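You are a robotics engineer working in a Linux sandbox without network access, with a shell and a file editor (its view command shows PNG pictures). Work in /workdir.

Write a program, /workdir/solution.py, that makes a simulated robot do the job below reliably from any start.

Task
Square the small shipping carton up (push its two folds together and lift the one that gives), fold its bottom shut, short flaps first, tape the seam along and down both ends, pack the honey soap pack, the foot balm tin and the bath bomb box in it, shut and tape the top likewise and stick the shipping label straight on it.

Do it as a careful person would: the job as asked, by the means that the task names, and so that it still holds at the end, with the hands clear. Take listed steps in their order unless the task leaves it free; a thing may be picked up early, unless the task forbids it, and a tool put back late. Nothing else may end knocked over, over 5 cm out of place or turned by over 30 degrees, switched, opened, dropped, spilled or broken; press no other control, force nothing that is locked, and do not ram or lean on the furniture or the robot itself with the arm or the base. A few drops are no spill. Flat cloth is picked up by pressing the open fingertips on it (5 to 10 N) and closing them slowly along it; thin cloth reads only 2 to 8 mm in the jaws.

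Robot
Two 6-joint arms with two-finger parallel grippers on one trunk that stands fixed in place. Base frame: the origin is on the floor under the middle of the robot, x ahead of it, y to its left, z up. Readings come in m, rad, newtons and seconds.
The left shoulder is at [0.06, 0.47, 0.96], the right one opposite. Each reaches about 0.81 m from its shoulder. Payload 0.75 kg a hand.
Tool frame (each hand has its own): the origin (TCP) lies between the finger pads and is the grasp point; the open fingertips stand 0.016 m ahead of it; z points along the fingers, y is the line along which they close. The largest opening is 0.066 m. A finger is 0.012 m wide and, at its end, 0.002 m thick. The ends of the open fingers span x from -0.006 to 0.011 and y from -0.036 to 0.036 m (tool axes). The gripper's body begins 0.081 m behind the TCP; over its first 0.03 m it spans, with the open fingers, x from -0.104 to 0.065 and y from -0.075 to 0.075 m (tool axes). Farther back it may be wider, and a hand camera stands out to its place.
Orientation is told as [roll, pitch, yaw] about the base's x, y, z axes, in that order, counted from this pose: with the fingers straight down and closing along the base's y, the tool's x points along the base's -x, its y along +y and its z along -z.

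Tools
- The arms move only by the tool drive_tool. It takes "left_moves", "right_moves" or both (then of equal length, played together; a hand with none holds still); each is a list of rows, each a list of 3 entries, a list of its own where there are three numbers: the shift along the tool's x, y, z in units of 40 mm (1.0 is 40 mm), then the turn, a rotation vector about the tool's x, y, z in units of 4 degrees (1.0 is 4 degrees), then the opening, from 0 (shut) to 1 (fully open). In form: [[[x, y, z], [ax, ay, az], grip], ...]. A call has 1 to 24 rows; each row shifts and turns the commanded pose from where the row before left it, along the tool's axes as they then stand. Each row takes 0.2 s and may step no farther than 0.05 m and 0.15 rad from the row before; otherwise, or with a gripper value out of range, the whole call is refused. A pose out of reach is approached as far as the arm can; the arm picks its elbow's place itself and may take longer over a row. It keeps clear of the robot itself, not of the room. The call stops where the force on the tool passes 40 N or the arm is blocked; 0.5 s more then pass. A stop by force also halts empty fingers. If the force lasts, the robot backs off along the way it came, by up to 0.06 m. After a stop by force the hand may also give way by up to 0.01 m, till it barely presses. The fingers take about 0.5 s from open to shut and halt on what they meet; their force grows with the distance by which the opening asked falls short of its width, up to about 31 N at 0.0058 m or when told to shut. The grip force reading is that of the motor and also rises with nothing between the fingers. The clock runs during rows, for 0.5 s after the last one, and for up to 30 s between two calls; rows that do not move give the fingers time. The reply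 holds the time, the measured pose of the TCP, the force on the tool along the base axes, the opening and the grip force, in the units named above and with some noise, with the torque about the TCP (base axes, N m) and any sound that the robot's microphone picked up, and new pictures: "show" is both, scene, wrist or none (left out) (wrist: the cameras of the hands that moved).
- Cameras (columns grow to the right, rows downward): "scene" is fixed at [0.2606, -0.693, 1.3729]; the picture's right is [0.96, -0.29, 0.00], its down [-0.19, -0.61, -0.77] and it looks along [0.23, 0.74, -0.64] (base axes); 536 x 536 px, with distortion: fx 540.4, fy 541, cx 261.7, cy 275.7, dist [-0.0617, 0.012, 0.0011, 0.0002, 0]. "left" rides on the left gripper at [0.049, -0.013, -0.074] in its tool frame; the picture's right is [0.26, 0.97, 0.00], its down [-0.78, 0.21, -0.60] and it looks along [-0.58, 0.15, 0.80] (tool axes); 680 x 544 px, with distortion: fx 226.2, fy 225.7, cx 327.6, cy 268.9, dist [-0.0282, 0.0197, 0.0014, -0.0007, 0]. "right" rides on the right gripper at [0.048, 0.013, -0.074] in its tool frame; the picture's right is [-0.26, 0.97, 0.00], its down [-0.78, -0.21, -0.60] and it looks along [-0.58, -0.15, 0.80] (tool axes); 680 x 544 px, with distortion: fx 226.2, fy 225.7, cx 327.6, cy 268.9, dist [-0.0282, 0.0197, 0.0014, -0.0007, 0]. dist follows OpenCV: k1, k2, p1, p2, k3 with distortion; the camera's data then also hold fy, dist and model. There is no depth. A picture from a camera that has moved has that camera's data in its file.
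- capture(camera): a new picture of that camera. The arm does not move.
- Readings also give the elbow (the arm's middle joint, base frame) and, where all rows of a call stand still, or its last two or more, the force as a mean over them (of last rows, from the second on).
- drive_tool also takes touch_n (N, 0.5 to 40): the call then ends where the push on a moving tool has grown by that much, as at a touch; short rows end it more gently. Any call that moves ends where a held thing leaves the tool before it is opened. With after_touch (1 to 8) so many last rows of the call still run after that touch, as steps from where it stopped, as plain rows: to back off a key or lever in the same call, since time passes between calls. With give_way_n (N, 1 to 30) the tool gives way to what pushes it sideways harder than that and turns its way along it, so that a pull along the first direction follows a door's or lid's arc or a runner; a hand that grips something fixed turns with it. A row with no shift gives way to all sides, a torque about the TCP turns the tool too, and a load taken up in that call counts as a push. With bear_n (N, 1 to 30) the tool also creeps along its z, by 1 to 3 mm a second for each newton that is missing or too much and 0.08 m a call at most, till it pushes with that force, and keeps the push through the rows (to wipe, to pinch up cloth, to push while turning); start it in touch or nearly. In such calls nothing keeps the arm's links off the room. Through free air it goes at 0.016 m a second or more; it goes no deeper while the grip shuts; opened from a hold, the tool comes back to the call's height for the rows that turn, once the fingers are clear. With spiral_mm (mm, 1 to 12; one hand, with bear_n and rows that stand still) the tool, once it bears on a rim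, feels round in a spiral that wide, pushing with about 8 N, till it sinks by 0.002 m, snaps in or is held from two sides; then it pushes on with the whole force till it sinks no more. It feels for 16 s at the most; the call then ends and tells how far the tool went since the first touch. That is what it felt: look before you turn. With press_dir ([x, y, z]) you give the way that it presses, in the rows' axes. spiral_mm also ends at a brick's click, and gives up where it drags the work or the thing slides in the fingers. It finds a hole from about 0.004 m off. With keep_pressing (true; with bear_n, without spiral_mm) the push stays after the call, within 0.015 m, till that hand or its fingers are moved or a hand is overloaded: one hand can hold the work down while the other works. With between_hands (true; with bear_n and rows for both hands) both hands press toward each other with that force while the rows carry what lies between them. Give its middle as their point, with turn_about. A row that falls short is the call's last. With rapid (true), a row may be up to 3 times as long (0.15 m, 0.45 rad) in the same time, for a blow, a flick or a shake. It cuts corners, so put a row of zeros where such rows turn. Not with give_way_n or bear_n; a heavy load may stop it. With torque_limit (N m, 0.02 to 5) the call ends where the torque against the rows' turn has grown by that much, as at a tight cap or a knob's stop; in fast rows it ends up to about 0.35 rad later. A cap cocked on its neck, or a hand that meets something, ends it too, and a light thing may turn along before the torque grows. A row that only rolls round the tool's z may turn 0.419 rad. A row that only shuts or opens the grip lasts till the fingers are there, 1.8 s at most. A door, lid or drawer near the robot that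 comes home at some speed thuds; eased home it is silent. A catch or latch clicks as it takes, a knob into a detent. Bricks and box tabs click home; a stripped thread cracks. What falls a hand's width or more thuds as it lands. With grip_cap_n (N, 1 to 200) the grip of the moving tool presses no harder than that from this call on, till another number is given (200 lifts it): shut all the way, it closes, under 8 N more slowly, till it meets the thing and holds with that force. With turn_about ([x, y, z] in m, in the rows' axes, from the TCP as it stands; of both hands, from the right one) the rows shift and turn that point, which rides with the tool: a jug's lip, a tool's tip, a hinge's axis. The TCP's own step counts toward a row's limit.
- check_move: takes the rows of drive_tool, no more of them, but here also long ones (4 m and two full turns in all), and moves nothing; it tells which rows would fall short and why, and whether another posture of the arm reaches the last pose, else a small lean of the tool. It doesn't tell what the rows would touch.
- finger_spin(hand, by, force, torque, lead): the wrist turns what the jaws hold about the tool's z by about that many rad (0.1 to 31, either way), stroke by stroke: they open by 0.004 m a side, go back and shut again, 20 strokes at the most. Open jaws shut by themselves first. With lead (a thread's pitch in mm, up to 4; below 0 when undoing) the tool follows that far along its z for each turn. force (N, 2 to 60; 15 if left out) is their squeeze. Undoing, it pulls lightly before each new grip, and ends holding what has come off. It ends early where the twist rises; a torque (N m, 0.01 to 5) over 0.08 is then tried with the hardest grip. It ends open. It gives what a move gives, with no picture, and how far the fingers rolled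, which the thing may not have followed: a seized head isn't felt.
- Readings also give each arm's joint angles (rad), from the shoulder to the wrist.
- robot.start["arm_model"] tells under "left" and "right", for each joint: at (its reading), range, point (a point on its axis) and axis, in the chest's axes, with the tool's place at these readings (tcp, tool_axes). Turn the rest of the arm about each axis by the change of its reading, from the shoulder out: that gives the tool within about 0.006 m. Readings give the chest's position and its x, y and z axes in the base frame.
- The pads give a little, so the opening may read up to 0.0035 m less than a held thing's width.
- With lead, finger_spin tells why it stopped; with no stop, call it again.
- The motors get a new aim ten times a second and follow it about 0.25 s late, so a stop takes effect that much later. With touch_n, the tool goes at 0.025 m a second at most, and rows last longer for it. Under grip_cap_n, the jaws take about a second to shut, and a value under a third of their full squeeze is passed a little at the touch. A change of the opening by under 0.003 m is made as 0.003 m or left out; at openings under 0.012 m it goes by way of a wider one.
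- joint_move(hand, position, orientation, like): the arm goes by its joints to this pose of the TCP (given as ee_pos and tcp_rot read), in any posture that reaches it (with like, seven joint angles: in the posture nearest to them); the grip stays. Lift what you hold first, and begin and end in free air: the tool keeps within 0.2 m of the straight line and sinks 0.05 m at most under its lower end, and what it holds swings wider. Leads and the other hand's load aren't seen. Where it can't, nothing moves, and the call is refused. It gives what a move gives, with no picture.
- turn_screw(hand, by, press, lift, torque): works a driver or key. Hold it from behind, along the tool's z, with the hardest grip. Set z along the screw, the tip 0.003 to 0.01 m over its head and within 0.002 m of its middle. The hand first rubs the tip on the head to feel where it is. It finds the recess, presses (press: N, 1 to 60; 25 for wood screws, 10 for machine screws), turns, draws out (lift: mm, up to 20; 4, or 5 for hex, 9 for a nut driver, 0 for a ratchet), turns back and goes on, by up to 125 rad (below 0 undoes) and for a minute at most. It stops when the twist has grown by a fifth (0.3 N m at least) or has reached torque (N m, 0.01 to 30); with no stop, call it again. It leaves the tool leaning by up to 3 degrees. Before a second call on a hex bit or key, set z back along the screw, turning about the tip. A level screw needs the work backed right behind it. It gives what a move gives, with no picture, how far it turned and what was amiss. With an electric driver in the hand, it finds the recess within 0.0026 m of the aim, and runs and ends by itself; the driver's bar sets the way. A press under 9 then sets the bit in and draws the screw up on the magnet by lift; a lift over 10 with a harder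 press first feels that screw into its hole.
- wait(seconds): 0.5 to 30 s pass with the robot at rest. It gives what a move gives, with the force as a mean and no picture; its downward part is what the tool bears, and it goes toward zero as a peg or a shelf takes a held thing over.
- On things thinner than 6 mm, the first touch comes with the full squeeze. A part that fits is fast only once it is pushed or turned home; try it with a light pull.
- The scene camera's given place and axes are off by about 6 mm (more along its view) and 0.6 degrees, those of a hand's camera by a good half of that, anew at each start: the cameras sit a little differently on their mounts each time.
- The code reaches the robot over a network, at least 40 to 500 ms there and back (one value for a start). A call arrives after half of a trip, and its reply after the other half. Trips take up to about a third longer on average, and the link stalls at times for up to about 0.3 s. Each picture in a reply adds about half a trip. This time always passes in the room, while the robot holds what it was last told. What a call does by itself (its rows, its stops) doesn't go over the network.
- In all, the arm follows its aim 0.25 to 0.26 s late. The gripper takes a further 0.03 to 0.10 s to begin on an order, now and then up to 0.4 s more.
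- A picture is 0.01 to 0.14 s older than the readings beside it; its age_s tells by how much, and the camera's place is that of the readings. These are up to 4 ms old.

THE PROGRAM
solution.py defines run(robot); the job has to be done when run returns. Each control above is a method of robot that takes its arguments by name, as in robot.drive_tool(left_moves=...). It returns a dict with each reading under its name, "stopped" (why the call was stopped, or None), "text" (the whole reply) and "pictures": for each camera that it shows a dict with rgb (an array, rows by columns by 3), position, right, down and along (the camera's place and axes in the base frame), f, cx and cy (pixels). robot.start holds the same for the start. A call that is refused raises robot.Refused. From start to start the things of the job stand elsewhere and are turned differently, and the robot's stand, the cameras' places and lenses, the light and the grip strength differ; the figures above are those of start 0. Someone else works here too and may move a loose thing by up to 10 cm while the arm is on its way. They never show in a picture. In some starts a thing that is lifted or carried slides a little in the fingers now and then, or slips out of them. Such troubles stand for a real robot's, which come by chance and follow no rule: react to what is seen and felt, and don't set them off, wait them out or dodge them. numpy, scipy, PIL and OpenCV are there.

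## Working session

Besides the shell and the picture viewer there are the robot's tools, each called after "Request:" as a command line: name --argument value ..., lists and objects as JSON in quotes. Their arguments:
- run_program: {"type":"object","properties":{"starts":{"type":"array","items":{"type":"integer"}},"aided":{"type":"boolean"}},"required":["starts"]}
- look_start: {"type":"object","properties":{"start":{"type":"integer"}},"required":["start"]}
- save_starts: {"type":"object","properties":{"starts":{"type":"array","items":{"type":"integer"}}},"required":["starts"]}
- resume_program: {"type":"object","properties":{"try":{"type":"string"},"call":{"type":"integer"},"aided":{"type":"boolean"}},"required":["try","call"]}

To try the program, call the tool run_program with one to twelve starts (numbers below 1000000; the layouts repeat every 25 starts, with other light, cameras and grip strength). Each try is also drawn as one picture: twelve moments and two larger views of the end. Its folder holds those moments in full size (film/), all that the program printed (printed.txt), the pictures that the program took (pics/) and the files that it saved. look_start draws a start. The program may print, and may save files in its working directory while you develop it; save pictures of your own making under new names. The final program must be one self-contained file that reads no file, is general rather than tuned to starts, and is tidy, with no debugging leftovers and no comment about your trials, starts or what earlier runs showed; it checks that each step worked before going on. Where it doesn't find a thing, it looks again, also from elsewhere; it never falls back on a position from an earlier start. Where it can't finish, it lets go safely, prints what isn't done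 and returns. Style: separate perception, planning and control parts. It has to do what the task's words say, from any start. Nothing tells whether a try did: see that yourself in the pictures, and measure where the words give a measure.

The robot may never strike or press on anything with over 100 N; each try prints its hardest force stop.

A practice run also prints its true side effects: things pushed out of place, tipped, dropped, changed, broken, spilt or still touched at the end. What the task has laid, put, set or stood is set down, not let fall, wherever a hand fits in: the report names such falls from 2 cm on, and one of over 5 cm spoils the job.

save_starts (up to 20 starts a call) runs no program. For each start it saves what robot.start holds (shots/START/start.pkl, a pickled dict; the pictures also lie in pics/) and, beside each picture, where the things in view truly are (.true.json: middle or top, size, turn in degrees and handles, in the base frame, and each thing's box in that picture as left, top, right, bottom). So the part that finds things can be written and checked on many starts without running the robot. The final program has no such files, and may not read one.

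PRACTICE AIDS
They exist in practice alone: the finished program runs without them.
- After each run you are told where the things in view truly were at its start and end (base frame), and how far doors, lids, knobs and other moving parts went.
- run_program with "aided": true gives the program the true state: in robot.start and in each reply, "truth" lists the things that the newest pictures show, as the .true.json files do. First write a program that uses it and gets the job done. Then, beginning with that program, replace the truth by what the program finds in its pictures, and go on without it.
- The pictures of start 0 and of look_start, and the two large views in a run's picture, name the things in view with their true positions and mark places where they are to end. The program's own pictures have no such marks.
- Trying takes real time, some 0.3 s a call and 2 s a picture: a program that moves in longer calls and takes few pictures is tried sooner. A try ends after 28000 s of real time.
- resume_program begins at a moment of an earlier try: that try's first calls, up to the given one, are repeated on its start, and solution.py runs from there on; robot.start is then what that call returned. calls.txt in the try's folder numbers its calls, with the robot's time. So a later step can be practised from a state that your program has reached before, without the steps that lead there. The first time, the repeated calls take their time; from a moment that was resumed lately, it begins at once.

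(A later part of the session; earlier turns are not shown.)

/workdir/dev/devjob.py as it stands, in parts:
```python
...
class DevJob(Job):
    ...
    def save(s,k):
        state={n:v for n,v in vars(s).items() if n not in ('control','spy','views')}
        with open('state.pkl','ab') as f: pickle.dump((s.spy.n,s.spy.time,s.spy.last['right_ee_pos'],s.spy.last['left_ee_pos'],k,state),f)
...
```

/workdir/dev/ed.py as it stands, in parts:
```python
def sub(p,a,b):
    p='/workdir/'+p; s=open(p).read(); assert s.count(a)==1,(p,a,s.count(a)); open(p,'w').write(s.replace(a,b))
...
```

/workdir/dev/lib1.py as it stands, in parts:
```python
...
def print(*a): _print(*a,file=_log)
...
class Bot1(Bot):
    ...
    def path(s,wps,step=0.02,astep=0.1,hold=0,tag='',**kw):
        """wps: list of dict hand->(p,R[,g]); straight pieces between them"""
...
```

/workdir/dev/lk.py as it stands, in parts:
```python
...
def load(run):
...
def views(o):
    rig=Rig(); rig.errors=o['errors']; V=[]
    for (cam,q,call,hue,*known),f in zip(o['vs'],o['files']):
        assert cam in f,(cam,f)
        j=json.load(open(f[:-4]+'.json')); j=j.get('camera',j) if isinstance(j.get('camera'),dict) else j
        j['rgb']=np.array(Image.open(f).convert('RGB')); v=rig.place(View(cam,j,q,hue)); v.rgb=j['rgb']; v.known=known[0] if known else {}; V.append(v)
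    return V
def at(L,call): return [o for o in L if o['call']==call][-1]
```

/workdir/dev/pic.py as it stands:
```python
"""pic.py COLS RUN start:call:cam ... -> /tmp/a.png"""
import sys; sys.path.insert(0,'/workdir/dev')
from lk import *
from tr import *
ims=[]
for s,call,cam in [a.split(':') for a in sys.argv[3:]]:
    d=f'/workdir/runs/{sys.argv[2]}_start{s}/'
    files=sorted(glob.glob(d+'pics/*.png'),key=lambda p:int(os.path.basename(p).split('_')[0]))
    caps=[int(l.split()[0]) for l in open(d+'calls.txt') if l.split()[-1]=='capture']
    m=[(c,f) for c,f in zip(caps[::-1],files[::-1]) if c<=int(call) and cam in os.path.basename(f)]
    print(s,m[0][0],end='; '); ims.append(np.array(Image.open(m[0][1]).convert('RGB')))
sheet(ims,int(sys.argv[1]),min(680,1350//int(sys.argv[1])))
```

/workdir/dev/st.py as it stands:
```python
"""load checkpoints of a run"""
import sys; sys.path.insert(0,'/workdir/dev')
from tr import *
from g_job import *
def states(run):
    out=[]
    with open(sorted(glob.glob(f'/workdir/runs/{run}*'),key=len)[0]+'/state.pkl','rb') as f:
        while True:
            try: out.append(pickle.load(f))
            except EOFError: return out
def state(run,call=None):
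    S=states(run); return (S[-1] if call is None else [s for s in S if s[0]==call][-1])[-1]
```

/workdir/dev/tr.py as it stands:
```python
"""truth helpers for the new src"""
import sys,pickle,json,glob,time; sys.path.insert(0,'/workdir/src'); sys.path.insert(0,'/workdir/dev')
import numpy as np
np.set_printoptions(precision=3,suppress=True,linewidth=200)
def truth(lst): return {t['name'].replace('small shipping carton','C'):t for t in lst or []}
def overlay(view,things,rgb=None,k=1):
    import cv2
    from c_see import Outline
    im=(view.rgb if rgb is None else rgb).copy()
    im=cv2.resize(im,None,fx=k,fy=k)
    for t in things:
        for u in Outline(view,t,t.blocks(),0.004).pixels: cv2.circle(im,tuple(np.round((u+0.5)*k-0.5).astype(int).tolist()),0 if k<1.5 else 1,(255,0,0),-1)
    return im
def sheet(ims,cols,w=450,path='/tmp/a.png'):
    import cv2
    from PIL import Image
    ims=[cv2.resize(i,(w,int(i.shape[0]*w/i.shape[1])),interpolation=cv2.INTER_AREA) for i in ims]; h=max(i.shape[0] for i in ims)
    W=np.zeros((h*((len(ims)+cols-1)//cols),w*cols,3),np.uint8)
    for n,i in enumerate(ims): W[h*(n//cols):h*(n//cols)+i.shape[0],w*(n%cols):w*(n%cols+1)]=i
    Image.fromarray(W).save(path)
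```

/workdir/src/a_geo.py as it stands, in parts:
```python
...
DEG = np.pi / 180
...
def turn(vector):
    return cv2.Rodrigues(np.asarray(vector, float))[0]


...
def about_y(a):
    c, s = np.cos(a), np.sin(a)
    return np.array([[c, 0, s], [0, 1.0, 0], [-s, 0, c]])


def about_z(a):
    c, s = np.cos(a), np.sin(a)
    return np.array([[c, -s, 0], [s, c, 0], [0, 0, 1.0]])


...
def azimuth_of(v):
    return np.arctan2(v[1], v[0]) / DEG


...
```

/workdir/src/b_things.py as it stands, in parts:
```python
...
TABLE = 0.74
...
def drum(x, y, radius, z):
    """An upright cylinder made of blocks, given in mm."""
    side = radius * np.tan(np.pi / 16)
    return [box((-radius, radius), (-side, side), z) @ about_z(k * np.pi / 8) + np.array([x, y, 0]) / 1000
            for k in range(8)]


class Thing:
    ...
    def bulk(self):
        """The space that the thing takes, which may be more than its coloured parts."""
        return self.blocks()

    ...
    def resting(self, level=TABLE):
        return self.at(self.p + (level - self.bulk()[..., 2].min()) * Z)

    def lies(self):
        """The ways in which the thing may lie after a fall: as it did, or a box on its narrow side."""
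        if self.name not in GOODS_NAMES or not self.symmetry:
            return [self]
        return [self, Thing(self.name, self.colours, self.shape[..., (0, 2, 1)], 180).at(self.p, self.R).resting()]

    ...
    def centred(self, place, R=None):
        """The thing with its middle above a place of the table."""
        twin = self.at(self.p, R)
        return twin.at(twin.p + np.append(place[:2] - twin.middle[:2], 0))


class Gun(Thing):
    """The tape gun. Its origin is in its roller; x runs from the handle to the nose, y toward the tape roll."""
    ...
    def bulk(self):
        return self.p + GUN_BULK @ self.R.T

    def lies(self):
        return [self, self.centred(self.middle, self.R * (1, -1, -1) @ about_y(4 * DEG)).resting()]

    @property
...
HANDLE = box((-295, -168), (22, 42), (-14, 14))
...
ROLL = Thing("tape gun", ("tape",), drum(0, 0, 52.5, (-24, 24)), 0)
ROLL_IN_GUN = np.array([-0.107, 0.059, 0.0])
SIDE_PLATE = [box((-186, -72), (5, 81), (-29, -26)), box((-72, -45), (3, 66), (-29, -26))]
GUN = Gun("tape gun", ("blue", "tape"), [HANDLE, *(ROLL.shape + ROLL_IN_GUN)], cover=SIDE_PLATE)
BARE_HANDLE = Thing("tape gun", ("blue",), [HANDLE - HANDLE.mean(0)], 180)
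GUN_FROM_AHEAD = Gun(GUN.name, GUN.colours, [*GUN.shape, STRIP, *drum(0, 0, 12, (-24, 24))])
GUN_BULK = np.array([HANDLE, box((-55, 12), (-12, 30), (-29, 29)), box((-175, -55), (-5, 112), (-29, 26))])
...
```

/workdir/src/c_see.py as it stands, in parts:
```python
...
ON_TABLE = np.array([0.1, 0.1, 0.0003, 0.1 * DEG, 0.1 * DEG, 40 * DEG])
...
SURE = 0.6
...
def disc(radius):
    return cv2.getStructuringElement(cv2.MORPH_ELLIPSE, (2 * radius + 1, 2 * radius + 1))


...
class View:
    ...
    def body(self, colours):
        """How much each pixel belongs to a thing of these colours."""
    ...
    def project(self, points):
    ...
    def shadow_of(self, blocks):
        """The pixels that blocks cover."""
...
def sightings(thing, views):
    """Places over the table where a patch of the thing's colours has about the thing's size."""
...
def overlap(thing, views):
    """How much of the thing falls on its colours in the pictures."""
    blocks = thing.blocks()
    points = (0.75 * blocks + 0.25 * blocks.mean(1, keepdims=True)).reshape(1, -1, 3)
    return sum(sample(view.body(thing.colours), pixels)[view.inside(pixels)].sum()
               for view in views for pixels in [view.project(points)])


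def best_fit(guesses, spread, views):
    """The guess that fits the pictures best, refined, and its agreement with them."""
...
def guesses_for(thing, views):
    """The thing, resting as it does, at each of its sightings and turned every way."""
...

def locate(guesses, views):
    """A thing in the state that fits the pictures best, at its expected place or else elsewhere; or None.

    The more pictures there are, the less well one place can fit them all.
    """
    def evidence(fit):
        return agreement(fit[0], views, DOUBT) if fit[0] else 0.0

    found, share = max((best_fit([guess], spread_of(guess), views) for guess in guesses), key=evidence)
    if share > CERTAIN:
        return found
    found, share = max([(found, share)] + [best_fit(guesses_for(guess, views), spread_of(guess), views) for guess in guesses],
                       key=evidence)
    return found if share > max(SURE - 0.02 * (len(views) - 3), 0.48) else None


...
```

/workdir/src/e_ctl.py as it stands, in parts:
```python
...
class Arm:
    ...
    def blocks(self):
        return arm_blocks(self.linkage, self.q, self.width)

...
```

```bash
cd /workdir && sed -n '/^def agreement/,/^def search/p' src/c_see.py; sed -n '/^class View/,/^def /p' src/c_see.py | head -120
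```

```text
def agreement(thing, views, doubt=5):
    """The share of the thing's visible outline that the pictures bear out, with so many points counted against it.

    A picture counts the less, the smaller it shows the thing.
    """
    blocks, found, wanted = thing.blocks(), 0, 0
    for view in views:
        outline = Outline(view, thing, blocks)
        weight = min(1.0, view.focal[0] / np.linalg.norm(thing.middle - view.position) / FULL_DETAIL) ** 2
        if len(outline.pixels):
            if thing.colours != LABEL.colours:
                outline.keep(sample(view.dark, outline.beside([-3.0, 0.0, 3.0])).max(1) < 0.5)
            wanted += weight * len(outline.pixels)
            outline.match(3)
            found += weight * (np.abs(outline.miss(outline.points(blocks))) < 2.5).sum()
    return found / (wanted + doubt)


def sightings(thing, views):
    """Places over the table where a patch of the thing's colours has about the thing's size."""
    places = []
    for view in views:
        _, _, stats, centres = cv2.connectedComponentsWithStats(opened(view.body(thing.colours) > 127, 2).astype(np.uint8))
        for area, centre in zip(stats[1:, 4], centres[1:]):
            place = view.on_level(centre, thing.blocks()[..., 2].mean())
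            if area > 60 and 0.15 < place[0] < 0.85 and abs(place[1]) < 0.8:
                ratio = area / max(1, view.shadow_of(thing.centred(place).blocks()).sum())
                if 0.3 < ratio < 2.5:
                    places.append((abs(np.log(ratio)), place))
    distinct = []
    for _, place in sorted(places, key=lambda one: one[0] - sum(np.linalg.norm(one[1] - p) < 0.03 for _, p in places)):
        if all(np.linalg.norm(place - other) > 0.03 for other in distinct):
            distinct.append(place)
    return distinct[:6]


def overlap(thing, views):
    """How much of the thing falls on its colours in the pictures."""
    blocks = thing.blocks()
    points = (0.75 * blocks + 0.25 * blocks.mean(1, keepdims=True)).reshape(1, -1, 3)
    return sum(sample(view.body(thing.colours), pixels)[view.inside(pixels)].sum()
               for view in views for pixels in [view.project(points)])


def best_fit(guesses, spread, views):
    """The guess that fits the pictures best, refined, and its agreement with them."""
    guesses = sorted(guesses, key=lambda guess: -overlap(guess, views))[:8]
    rough = [refine([guess], [spread], views, (24, 14, 8))[0] for guess in guesses]
    if not rough:
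        return None, 0.0
    if len(rough) > 1:
        rough.sort(key=lambda thing: -agreement(thing, views, DOUBT))
    thing = refine(rough[:1], [spread], views, (10, 6, 4, 3))[0]
    return thing, agreement(thing, views)


def guesses_for(thing, views):
    """The thing, resting as it does, at each of its sightings and turned every way."""
    if thing.colours == GUN.colours:
        roll, handle = (best_fit(guesses_for(part.at(part.p + (TABLE + 0.026) * Z), views), ON_TABLE, views)[0]
                        for part in (ROLL, BARE_HANDLE))
        by_roll = [thing.at(roll.p - R @ ROLL_IN_GUN, R) for a in range(0, 360, 10) for R in [about_z(a * DEG) @ thing.R] if roll]
        by_handle = [thing.at(handle.p - R @ HANDLE.mean(0), R) for a in (0, 180) if handle
                     for R in [about_z((azimuth_of(handle.R[:, 0]) - azimuth_of(thing.R[:, 0]) + a) * DEG) @ thing.R]]
        return [guess.resting() for guess in by_handle + sorted(by_roll, key=lambda guess: -overlap(guess, views))[:6]]
    middle = thing.blocks().mean((0, 1)) - thing.middle
    return [thing.centred(place - Q @ middle, Q @ thing.R) for place in sightings(thing, views)
            for Q in [about_z(a * DEG) for a in range(-thing.symmetry // 2, thing.symmetry // 2 or 1, 15)]]


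def spread_of(thing):
    """How far a thing may be from where it is expected. A flap that is shut or bears the carton stays as it is."""
    if not isinstance(thing, Carton):
        return ON_TABLE
    flaps = np.where(thing.angles[1:] > 80, 1.0, [10.0] * 4 + [2.0] * 4) if thing.R[2, 2] > 0.9 else np.ones(8)
    return np.concatenate([ON_TABLE, np.append(1.5 if thing.angles[1:].max() > 80 else 10.0, flaps) * DEG])


def search(thing, views):
class View:
    """A picture with its camera and the material of each pixel; q are the joint readings of its arm."""

    def __init__(self, camera, picture, q=None, table_hue=None):
        self.camera, self.q = camera, q
        u, _, v = np.linalg.svd(np.array([picture["right"], picture["down"], picture["along"]]).T)
        self.position, self.R = self.told = np.array(picture["position"], float), u @ v
        self.focal = np.array([picture["f"], picture.get("fy", picture["f"])])
        self.middle = np.array([picture["cx"], picture["cy"]])
        self.lens = np.array(picture.get("dist", np.zeros(5)), float)
        logs = np.log(cv2.GaussianBlur(np.asarray(picture["rgb"], np.float32), (0, 0), 0.8) + 4)
        hue, light = logs[..., :2] - logs[..., 1:], logs.mean(2)
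        green = (hue[..., 0] < -0.01) & (hue[..., 1] > hue[..., 0] + 0.16) & (light > np.log(55))
        plain = green.sum() > 500
        self.table_hue = np.median(hue[green], 0) if table_hue is None and plain else table_hue
        self.grey = np.round(np.exp(light) - 4).astype(np.uint8)
        hue = hue - (0 if self.table_hue is None else self.table_hue)
        light = light - (np.median(light[green]) if plain else np.log(120))
        nearest = np.argmin([2 * (hue[..., 0] - a) ** 2 + (hue[..., 1] - b) ** 2 for a, b in HUES.values()], 0)
        pale = np.isin(nearest, [MATERIALS.index("grey"), MATERIALS.index("floor")])
        self.dark = (light < -0.55) & (pale | (light < -1.2))
        self.material = np.where(pale & (light > 0.05), MATERIALS.index("white"), nearest).astype(np.uint8)
        self.hue = np.clip(np.round(100 * hue), -127, 127).astype(np.int8)
        self.bodies, self.known = {}, {}

    def mask(self, *colours):
        return np.any([self.material == MATERIALS.index(colour) for colour in colours], 0) & ~self.dark

    def body(self, colours):
        """How much each pixel belongs to a thing of these colours."""
        if colours not in self.bodies:
            mask = self.mask(*colours).astype(np.uint8)
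            if "white" in colours:
                mask = cv2.morphologyEx(mask, cv2.MORPH_CLOSE, disc(3))
            elif len(colours) == 1:
                full = np.array(HUES[colours[0]])
                mask |= cv2.dilate(mask, disc(3)) & (self.hue @ full > 45 * full @ full)
            self.bodies[colours] = cv2.GaussianBlur(255 * mask, (0, 0), 0.8)
        return self.bodies[colours]

    def project(self, points):
        local = (points - self.position) @ self.R
        depth = np.maximum(local[..., 2], 0.01)
        x, y = local[..., 0] / depth, local[..., 1] / depth
        k1, k2, p1, p2, k3 = self.lens
        r2 = np.minimum(x * x + y * y, 4.0)
        gain = 1 + r2 * (k1 + r2 * (k2 + r2 * k3))
        bent = np.stack([x * gain + 2 * p1 * x * y + p2 * (r2 + 2 * x * x),
                         y * gain + 2 * p2 * x * y + p1 * (r2 + 2 * y * y)], -1)
        return bent * self.focal + self.middle

    def on_level(self, pixel, height):
        flat = cv2.undistortPoints(((pixel - self.middle) / self.focal).reshape(1, 1, 2), np.eye(3), self.lens)
        ray = self.R @ np.append(flat, 1)
        return self.position + ray * (height - self.position[2]) / min(ray[2], -1e-3)

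    def inside(self, pixels, margin=3):
        return ((pixels > margin) & (pixels < np.array(self.dark.shape[::-1]) - 1 - margin)).all(-1)

    def shadow_of(self, blocks):
        """The pixels that blocks cover."""
        cover = np.zeros(self.dark.shape, np.uint8)
        steps = np.linspace(0, 1, 4)[:, None, None, None]
        points = (blocks[:, BLOCK_EDGES[:, 0]] * (1 - steps) + blocks[:, BLOCK_EDGES[:, 1]] * steps).swapaxes(0, 1)
        ahead = (points - self.position) @ self.R[:, 2] > 0.01
        for pixels, front in zip(np.round(np.clip(self.project(points), -2000, 2000) * 16).astype(np.int32), ahead):
            if front.sum() > 2:
                cv2.fillConvexPoly(cover, cv2.convexHull(pixels[front]), 1, shift=4)
        return cover > 0


class Outline:
    """Points on the outline of a thing in one view, but for those that other known things hide."""

    def __init__(self, view, thing, blocks, spacing=0.008):
        self.view, self.colours = view, thing.colours
        first, last = blocks[:, BLOCK_EDGES[:, 0]], blocks[:, BLOCK_EDGES[:, 1]]
        counts = (np.linalg.norm(last - first, axis=-1) / spacing).astype(int)
        planes = np.cross(first - view.position, last - view.position)
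        sides = np.einsum("bej,bcj->bec", planes, blocks - view.position)
        which, edge = np.nonzero(((sides.min(2) > -1e-10) | (sides.max(2) < 1e-10)) & (counts > 0))
        n = counts[which, edge]
        self.share = ((np.arange(n.sum()) - np.repeat(n.cumsum() - n, n) + 0.5) / np.repeat(n, n))[:, None]
        self.which, self.ends = np.repeat(which, n), BLOCK_EDGES[np.repeat(edge, n)]
        points = self.points(blocks)
        self.pixels = view.project(points)
        along = view.project(points + 0.002 * np.repeat((last - first)[which, edge], n, 0)) - self.pixels
        away = np.repeat((-planes * np.sign(sides.sum(2))[..., None])[which, edge], n, 0)
        outward = view.project(points + 0.001 * away / (np.linalg.norm(away, axis=1, keepdims=True) + 1e-12))
        self.normal = along[:, ::-1] * (1, -1) / (np.linalg.norm(along, axis=1, keepdims=True) + 1e-12)
        self.normal *= np.sign(((outward - self.pixels) * self.normal).sum(1))[:, None]
        others = np.concatenate([NOTHING] + [space for name, space in view.known.items() if name != thing.name])
        self.keep(view.inside(self.pixels) & ((points - view.position) @ view.R[:, 2] > 0.02)
                  & ~hidden_by(others, view.position, points)
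                  & ~hidden_by(thing.p + thing.cover @ thing.R.T, view.position, points, 1.0))
        if len(self.pixels):
            self.keep(sample(view.shadow_of(blocks), self.beside([2.0, 4.5])).max(1) < 0.5)

    def points(self, blocks):
        first, last = (blocks[..., self.which, end, :] for end in self.ends.T)
        return first * (1 - self.share) + last * self.share

    def beside(self, offsets):
        return self.pixels[:, None] + np.asarray(offsets)[:, None] * self.normal[:, None]

    def keep(self, chosen):
        for name in ("share", "which", "ends", "pixels", "normal"):
            setattr(self, name, getattr(self, name)[chosen])

    def match(self, reach):
        """Move the points to the nearest edge of a body of the thing's colours, and drop those without one."""
        if not len(self.pixels):
            return
        offsets = np.arange(-reach - 4, reach + 5)
        pixels = self.beside(offsets)
        blind = np.maximum(sample(self.view.dark, pixels) * (self.colours != LABEL.colours), ~self.view.inside(pixels, 1))
        windows = np.lib.stride_tricks.sliding_window_view(sample(self.view.body(self.colours), pixels), 9, 1)
        contrast = windows @ np.array([0, 1, 1, 0.5, 0, -0.5, -1, -1, 0]) / 2.5
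        contrast *= np.lib.stride_tricks.sliding_window_view(blind, 9, 1)[..., 6:].min(2) < 0.5
        index = np.arange(len(pixels))
```

```bash
cd /workdir && export OMP_NUM_THREADS=1 && grep -A14 'set_roller:202' runs/087_start15/log.txt | cut -c1-150; python3 dev/pic.py 3 087 15:658:scene 15:659:left 15:660:right; cat dev/lk.py
```

```text
!! FAILED a move was stopped: stopped in row 13 (right hand): the held thing left the tool take:124 < drive:150 < follow:136 < follow:63 < set_roller:
    let_go:201 #641 L[379 -38 939] lag[-1 2 -5] a0.9 w48.9 F[-0 0 6]
    free_hands:346 #642 L[373 -33 1026] lag[-0 2 -29] a3.9 w49.6 F[0 -1 -1]
    let_go:201 #643 R[594 -216 1075] lag[-1 1 -16] a2.1 w20.0 F[1 -1 -0]
    free_hands:346 #644 R[581 -235 1142] lag[2 1 -16] a2.1 w20.0 F[1 0 -1]
  locate #652 t904 carton [435 -85 863] az-41.3 [91 51 54 94 92] err[2 -3 -3]~1 true fold 90.3 [53 53 96 95] [1 ? -0 0] yaw -41.0 tilt 90 agree 0.93 1
  locate #660 t912 None  4s
     expected tape gun [573 -198 768] 5
  locate #667 t924 None  8s
     expected tape gun [573 -198 768] 5
  locate #675 t946 None  11s
     expected tape gun [573 -198 768] 5
  locate #683 t970 None  13s
     expected tape gun [573 -198 768] 5
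  locate #694 t1000 None  15s
15 658; 15 659; 15 660; """looks of a run: load(run) -> list of dict(name,call,args,views(),truth,result)"""
import sys; sys.path.insert(0,'/workdir/dev')
from st import *
from PIL import Image
import os,re
def load(run):
    d=sorted(glob.glob(f'/workdir/runs/{run}*'),key=len)[0]+'/'; out=[]
    with open(d+'looks.pkl','rb') as f:
        while True:
            try: name,n,args,vs,errors,T,r=pickle.load(f)
            except EOFError: break
            out.append(dict(name=name,call=n,args=args,vs=vs,errors=errors,truth=T,result=r,dir=d))
    order=sorted({v[2] for o in out for v in o['vs']})
    files=sorted(glob.glob(d+'pics/*.png'),key=lambda p:int(os.path.basename(p).split('_')[0]))
    caps=[int(l.split()[0]) for l in open(d+'calls.txt') if l.split()[-1]=='capture']
    files=files[-len(caps):] if len(files)>=len(caps) else files
    m=dict(zip(caps[-len(files):],files))
    for o in out: o['files']=[m.get(v[2]) for v in o['vs']]
    return out
def views(o):
    rig=Rig(); rig.errors=o['errors']; V=[]
    for (cam,q,call,hue,*known),f in zip(o['vs'],o['files']):
        assert cam in f,(cam,f)
        j=json.load(open(f[:-4]+'.json')); j=j.get('camera',j) if isinstance(j.get('camera'),dict) else j
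        j['rgb']=np.array(Image.open(f).convert('RGB')); v=rig.place(View(cam,j,q,hue)); v.rgb=j['rgb']; v.known=known[0] if known else {}; V.append(v)
    return V
def at(L,call): return [o for o in L if o['call']==call][-1]
```

View /tmp/a.png

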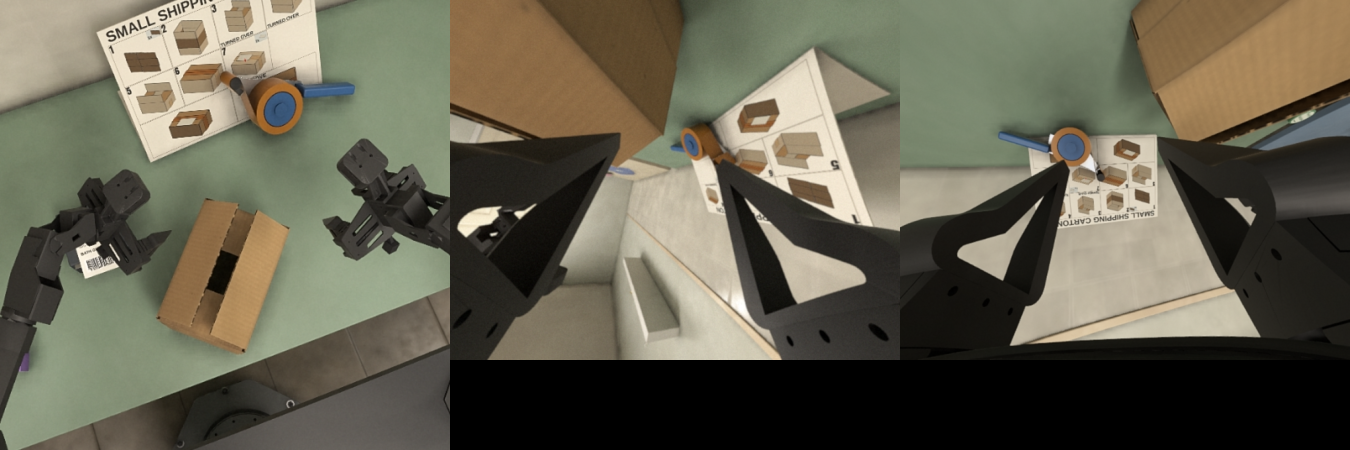

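```bash
cd /workdir && export OMP_NUM_THREADS=1 && grep -n '^ON_TABLE\|^SURE\|^CERTAIN\|^DOUBT\|^FULL_DET' src/c_see.py; sed -n '/^def confirm/,/^def gun_in_view/p' src/c_see.py | head -14; cat > /tmp/g1.py <<'E'
import sys,time; sys.path.insert(0,'/workdir/dev')
from lk import *
mm=lambda v:(np.array(v)*1e3).round().astype(int)
L=load('087_start15')
for call in (660,667,675):
    o=at(L,call); V=views(o); print(call,len(V),{k:(v['centre'],v['yaw'],v['tilt']) for k,v in o['truth'].items() if 'gun' in k})
    g=o['args'][0][0]
    roll, handle = (best_fit(guesses_for(part.at(part.p + (TABLE + 0.026) * Z), V), ON_TABLE, V) for part in (ROLL, BARE_HANDLE))
    for t,s in (roll,handle): print('  ',None if t is None else (mm(t.p),round(azimuth_of(t.R[:,0]))),round(s,2))
    FREE=np.array([0.04]*3+[0.5]*3)
    t0=time.time(); h,s=best_fit(guesses_for(BARE_HANDLE.at((TABLE + 0.04) * Z), V), FREE, V); print('   free handle',mm(h.p),h.R[:,0].round(2),round(s,2),round(time.time()-t0,1))
    G=[GUN.at(h.p-R@HANDLE.mean(0),R) for a in (0,180) for b in range(0,360,30) for R in [about_z((azimuth_of(h.R[:,0])+a)*DEG)@turn(b*DEG*X)]]
    t0=time.time(); f,s=best_fit(G,FREE,V); print('   gun',mm(f.p+f.R@[-.1415,.0505,0]),round(azimuth_of(f.R[:,0])),round(np.degrees(np.arccos(f.R[2,2]))),f.R.round(2).tolist(),round(s,2),round(time.time()-t0,1),mm(f.p+f.R@GUN_END))
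E
python3 /tmp/g1.py
```

```text
14:ON_TABLE = np.array([0.1, 0.1, 0.0003, 0.1 * DEG, 0.1 * DEG, 40 * DEG])
17:FULL_DETAIL = 600
18:SURE = 0.6
19:CERTAIN = 0.75
20:DOUBT = 80
def confirm(thing, views):
    """The thing corrected by pictures from close by, or None if it is no longer there."""
    found = refine([thing], [spread_of(thing) / 25], views, (14, 9, 5, 3))[0]
    return found if agreement(found, views) > SURE and np.linalg.norm(found.middle - thing.middle) < 0.012 else None


def short_flap_angle(carton, side, views):
    """The angle at which a folded short flap's edge shows as a step from its lit face to the dim inside."""
    hinge, along, _ = carton.hinge(side)
    angles = np.arange(30, 116, 2)
    outward, face = np.array([carton.flap_axes(side, a) for a in angles]).swapaxes(0, 1)[:, :, None]
    edge = hinge + np.linspace(-0.055, 0.055, 12)[:, None] * along + FLAP * outward + CARD / 2 * face
    contrast = np.zeros(len(angles))
    for view in views:
660 3 {}
   (array([ 759, -327,  766]), 6) 0.42
   (array([ 764, -443,  766]), 75) 0.51
   free handle [ 759 -442  770] [-0.12 -0.96 -0.24] 0.65 0.4
   gun [ 774 -374  767] 87 125 [[0.06, 0.6, -0.8], [0.98, 0.14, 0.17], [0.21, -0.79, -0.57]] 0.46 1.1 [ 756 -490  757]
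667 5 {}
   (array([ 759, -327,  766]), 7) 0.37
   (array([ 764, -443,  766]), 75) 0.45
   free handle [ 757 -443  775] [0.07 0.95 0.3 ] 0.79 0.4
   gun [ 743 -342  803] 82 23 [[0.13, -0.93, 0.35], [0.98, 0.07, -0.19], [0.15, 0.36, 0.92]] 0.39 1.5 [ 745 -458  779]
675 7 {}
   (array([ 759, -327,  766]), 6) 0.31
   (array([ 776, -376,  766]), 99) 0.2
   free handle [ 747 -350  787] [ 0.53 -0.82 -0.21] 0.39 0.8
   gun [ 785 -448  772] -57 146 [[0.54, -0.72, 0.44], [-0.84, -0.42, 0.34], [-0.06, -0.55, -0.83]] 0.29 2.1 [ 736 -343  789]
```

```bash
cd /workdir && export OMP_NUM_THREADS=1 && cat > /tmp/g1.py <<'E'
import sys,time; sys.path.insert(0,'/workdir/dev')
from lk import *
mm=lambda v:(np.array(v)*1e3).round().astype(int)
L=load('087_start15'); ims=[]
for call in (660,667,675,683):
    o=at(L,call); V=views(o); print(call,len(V))
    FREE=np.array([0.04]*3+[0.5]*3)
    t0=time.time(); h,s=best_fit(guesses_for(BARE_HANDLE.at((TABLE + 0.035) * Z), V), FREE, V); print('   free handle',mm(h.p),h.R[:,0].round(2),round(s,2),round(time.time()-t0,1))
    G=[GUN.at(h.p-R@HANDLE.mean(0),R) for a in (0,180) for b in range(0,360,20) for R in [h.R@about_z(a*DEG)@turn(b*DEG*X)]]
    G=[g for g in G if g.blocks()[...,2].min()>TABLE-0.02]
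    print([(round(np.degrees(np.arccos(g.R[2,2]))),round(overlap(g,V))) for g in G])
    t0=time.time(); f,s=best_fit(G,FREE,V); print('   gun',mm(f.p+f.R@[-.1415,.0505,0]),round(azimuth_of(f.R[:,0])),round(np.degrees(np.arccos(f.R[2,2]))),f.R.round(2).tolist(),round(s,2),round(time.time()-t0,1),mm(f.p+f.R@GUN_END),mm(f.blocks()[...,2].min()))
    if call==667:
        for v in V:
            im=v.rgb.copy(); c=v.shadow_of(f.blocks()).astype(np.uint8); im[(c-cv2.erode(c,disc(1)))>0]=(255,0,0); m=(v.body(GUN.colours)>127)
            u,w=v.project(f.middle).astype(int); pad=lambda a:np.pad(a,((200,200),(200,200),(0,0)))[np.clip(w,0,540)+100:np.clip(w,0,540)+300,np.clip(u,0,530)+100:np.clip(u,0,530)+300]
            ims.append(np.vstack([pad(im),pad(np.repeat(m[...,None],3,2).astype(np.uint8)*255)]))
Image.fromarray(np.hstack(ims)).resize((1500,600)).save('/tmp/a.png')
E
python3 /tmp/g1.py
```

```text
660 3
   free handle [ 759 -442  770] [0.12 0.96 0.24] 0.65 0.3
[(22, 137), (14, 122), (26, 129), (44, 122), (63, 107), (82, 103), (102, 86), (121, 82), (140, 90), (158, 104), (166, 106), (154, 111), (136, 115), (40, 137)]
   gun [ 753 -370  773] 82 25 [[0.14, -0.9, -0.41], [0.97, 0.2, -0.11], [0.18, -0.39, 0.91]] 0.43 1.3 [ 753 -487  760] 732
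667 5
   free handle [ 757 -443  775] [0.07 0.95 0.3 ] 0.78 0.5
[(54, 135), (36, 165), (21, 156), (19, 148), (32, 133), (50, 121), (69, 101), (88, 99), (107, 100), (126, 109), (144, 110), (159, 120), (161, 129), (148, 170), (130, 179), (111, 190), (92, 181), (73, 177)]
   gun [ 756 -355  784] 85 56 [[0.08, -0.56, -0.83], [0.96, 0.28, -0.09], [0.28, -0.78, 0.55]] 0.43 2.0 [ 757 -471  765] 729
675 7
   free handle [ 747 -350  786] [ 0.53 -0.82 -0.21] 0.4 0.9
[(14, 154), (18, 120), (36, 88), (55, 91), (74, 99), (93, 102), (113, 95), (132, 99), (151, 123), (166, 127), (67, 133), (87, 125), (106, 104), (125, 121), (144, 105), (162, 103), (166, 85), (151, 69), (132, 61), (113, 49), (93, 49), (74, 57), (55, 62), (36, 66), (18, 71), (14, 86), (29, 106), (48, 135)]
   gun [ 745 -323  806] 91 23 [[-0.02, -0.94, 0.34], [0.98, -0.08, -0.19], [0.21, 0.33, 0.92]] 0.38 3.2 [ 764 -435  775] 751
683 9
   free handle [ 747 -350  787] [ 0.53 -0.82 -0.21] 0.38 1.1
[(13, 170), (19, 134), (36, 107), (55, 115), (75, 124), (94, 126), (114, 119), (133, 119), (152, 149), (167, 149), (66, 150), (86, 139), (105, 117), (125, 133), (144, 114), (161, 109), (167, 90), (152, 74), (133, 65), (114, 54), (94, 54), (75, 61), (55, 67), (36, 76), (19, 82), (13, 99), (28, 121), (47, 157)]
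   gun [ 755 -333  774] 120 73 [[-0.5, -0.21, 0.84], [0.86, -0.21, 0.46], [0.08, 0.95, 0.29]] 0.35 4.1 [ 817 -430  747] 727
```

View /tmp/a.png

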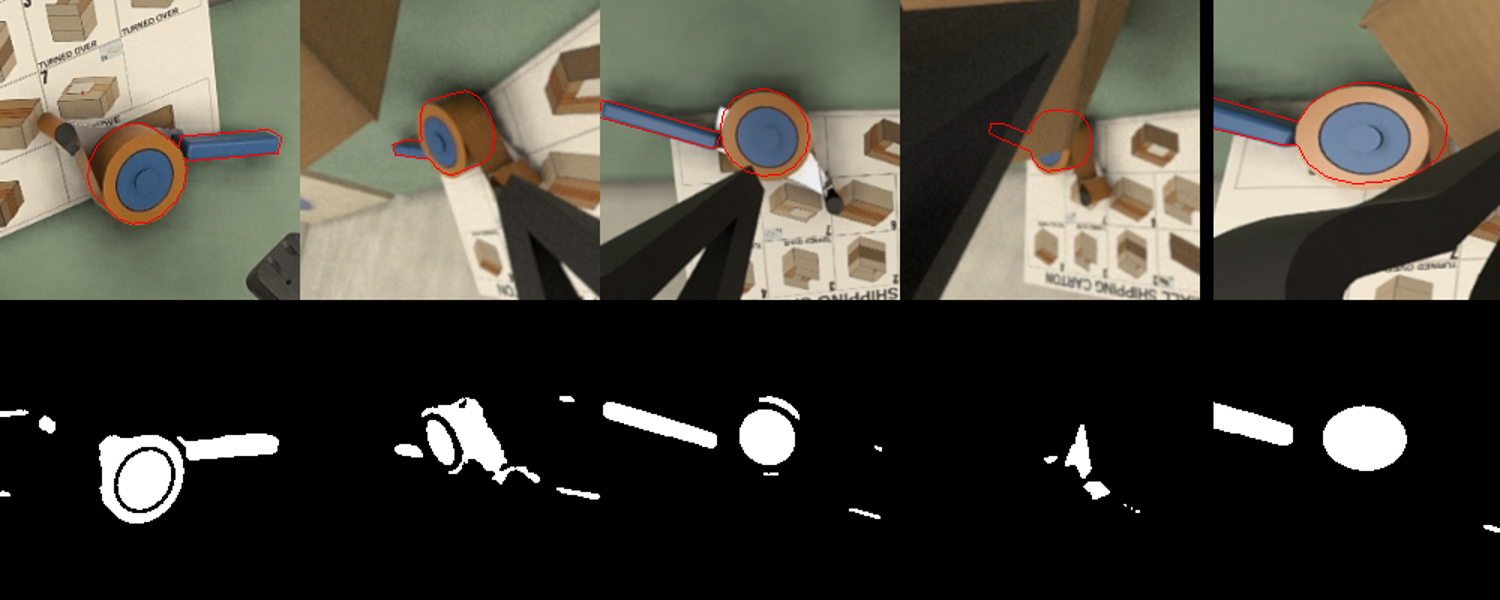

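```bash
cd /workdir && export OMP_NUM_THREADS=1 && PYTHONPATH=dev:$PYTHONPATH python3 - <<'E'
from ed import *
sub('src/b_things.py','''GUN_FROM_AHEAD =''','''HUB = [part + ROLL_IN_GUN for z in ((-25, -24), (24, 25)) for part in drum(0, 0, 37, z)]
BLUE_OF_GUN = Gun(GUN.name, ("blue",), [HANDLE, *HUB], cover=[*SIDE_PLATE, *(drum(0, 0, 50, (-21, 21)) + ROLL_IN_GUN)])
GUN_FROM_AHEAD =''')
sub('src/b_things.py','''        return [self, self.centred(self.middle, self.R * (1, -1, -1) @ about_y(4 * DEG)).resting()]
''','''        level = about_z(azimuth_of(self.R[:, 0]) * DEG)
        sides = [self.centred(self.middle, R).resting() for R in (level, level * (1, -1, -1) @ about_y(4 * DEG))]
        return sides if self.R[2, 2] > 0 else sides[::-1]

    @property
    def leaning(self):
        return abs(self.R[2, 2]) < 0.96
''')
sub('src/c_see.py','''FULL_DETAIL = 600
''','''ANYHOW = np.array([0.04] * 3 + [30 * DEG] * 3)
FULL_DETAIL = 600
''')
sub('src/c_see.py','''def locate(guesses, views):
''','''def fallen_gun(views):
    """The tape gun by its blue parts alone, which show also in glare, and however it leans on other things; or None."""
    raised = BARE_HANDLE.at((TABLE + 0.035) * Z)
    handles = [best_fit([guess for guess in guesses_for(raised, views) if np.linalg.norm(guess.p - place) < 0.02], ANYHOW, views)
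               for place in sightings(raised, views)]
    handle, share = max(handles, key=lambda fit: fit[1], default=(None, 0.0))
    if share < 0.5:
        return None
    guesses = [BLUE_OF_GUN.at(handle.p - R @ HANDLE.mean(0), R) for a, b in itertools.product((0, 180), range(0, 360, 15))
               for R in [handle.R @ about_z(a * DEG) @ turn(b * DEG * X)]]
    found, share = best_fit([guess for guess in guesses if guess.bulk()[..., 2].min() > TABLE - 0.04], ANYHOW, views)
    if share < SURE:
        return None
    gun = GUN.at(found.p, found.R)
    return gun if gun.leaning else gun.lies()[0]


def locate(guesses, views):
''')
sub('src/c_see.py','''    return found if share > max(SURE - 0.02 * (len(views) - 3), 0.48) else None
''','''    if share > max(SURE - 0.02 * (len(views) - 3), 0.48):
        return found
    return fallen_gun(views) if guesses[0].name == GUN.name else None
''')
E
cat > /tmp/g1.py <<'E'
import sys,time; sys.path.insert(0,'/workdir/dev')
from lk import *
import c_see
mm=lambda v:(np.array(v)*1e3).round().astype(int)
real=c_see.best_fit; shares=[]
def bf(*a): r=real(*a); shares.append(round(r[1],2)); return r
c_see.best_fit=bf
for run in ('087_start15','087_start17','087_start6','084_start12','084_start17','086_start12'):
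  L=load(run); n=0
  for o in L:
    if o['name']!='locate' or o['args'][0][0].name!=GUN.name or len(o['vs'])>9: continue
    n+=1
    if n>5: break
    try: V=views(o)
    except Exception as e: continue
    shares.clear(); t0=time.time(); f=fallen_gun(V); T=[v for k,v in o['truth'].items() if k=='blue tape gun']
    print(run,o['call'],len(V),None if f is None else (mm(f.p+f.R@[-.1415,.0505,0]),round(azimuth_of(f.R[:,0])),round(np.degrees(np.arccos(f.R[2,2])))),shares,round(time.time()-t0,1),'| true',[(mm(t['centre']),t['yaw'],t['tilt']) for t in T], o['result'] is not None)
E
python3 /tmp/g1.py | sed 's/array//g; s/np.float64//g'
```

```text
087_start15 660 3 (([ 756, -351,  787]), 84, 54) [(0.63), (0.37), (0.36), (0.33), (0.85)] 3.2 | true [] False
087_start15 667 5 (([ 756, -351,  787]), 84, 55) [(0.62), (0.33), (0.34), (0.38), (0.85)] 5.6 | true [] False
087_start15 675 7 (([ 756, -351,  787]), 84, 55) [(0.32), (0.78), (0.4), (0.36), (0.85)] 8.5 | true [] False
087_start15 683 9 None [(0.41), (0.29), (0.38), (0.35)] 4.3 | true [] False
087_start15 799 3 (([ 756, -351,  787]), 84, 54) [(0.45), (0.63), (0.37), (0.85)] 3.4 | true [(([ 752, -348,  792]), 85.0, 51)] False
087_start17 707 3 (([ 554, -511,  769]), 4, 0) [(0.92), (0.37), (0.92)] 2.8 | true [(([ 550, -510,  769]), 4.0, 0)] True
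087_start17 1155 3 (([ 546, -297,  768]), 130, 176) [(0.55), (0.87)] 1.8 | true [(([ 545, -297,  767]), 129.0, 176)] True
087_start17 1184 3 (([ 547, -513,  769]), 3, 0) [(0.93), (0.28), (0.93)] 2.6 | true [(([ 543, -512,  769]), 4.0, 0)] True
087_start17 1506 3 None [] 0.0 | true [(([ 378, -491,  767]), 78.0, 176)] False
087_start17 1513 5 None [] 0.1 | true [(([ 378, -491,  767]), 78.0, 176)] False
087_start6 644 3 (([ 475, -606,  769]), -7, 0) [(0.92), (0.35), (0.93)] 2.3 | true [] True
087_start6 1318 3 (([ 460, -716,  769]), 30, 0) [(0.86), (0.36), (0.88)] 2.0 | true [(([ 459, -718,  769]), 30.0, 0)] True
087_start6 1351 3 (([ 455, -734,  769]), 31, 0) [(0.87), (0.41), (0.89)] 1.8 | true [(([ 453, -736,  769]), 32.0, 0)] True
084_start12 701 3 (([ 346, -536,  768]), 28, 176) [(0.42), (0.66), (0.7)] 2.0 | true [(([ 346, -538,  767]), 25.0, 174)] False
084_start12 708 5 (([ 346, -536,  768]), 28, 176) [(0.42), (0.66), (0.7)] 3.4 | true [] False
084_start12 716 7 (([ 346, -536,  768]), 28, 176) [(0.42), (0.66), (0.7)] 3.7 | true [] False
084_start12 724 9 (([ 346, -536,  768]), 28, 176) [(0.42), (0.66), (0.7)] 5.4 | true [] False
084_start12 800 3 (([ 346, -536,  768]), 28, 176) [(0.42), (0.66), (0.72)] 2.1 | true [(([ 346, -538,  767]), 25.0, 174)] False
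084_start17 621 3 (([ 394, -419,  768]), 10, 176) [(0.83), (0.87)] 1.8 | true [(([ 390, -419,  767]), 9.0, 176)] False
084_start17 628 5 (([ 394, -419,  768]), 10, 176) [(0.83), (0.87)] 3.0 | true [] False
084_start17 636 7 (([ 394, -420,  768]), 10, 176) [(0.83), (0.86)] 4.1 | true [] False
084_start17 644 9 (([ 394, -419,  768]), 9, 176) [(0.86), (0.9)] 5.2 | true [] False
084_start17 722 3 (([ 394, -419,  768]), 10, 176) [(0.83), (0.87)] 1.8 | true [(([ 390, -419,  767]), 9.0, 176)] False
086_start12 100 3 (([ 437, -469,  769]), 166, 0) [(0.84), (0.25), (0.9)] 2.4 | true [(([ 442, -469,  772]), 167.0, 7)] True
```

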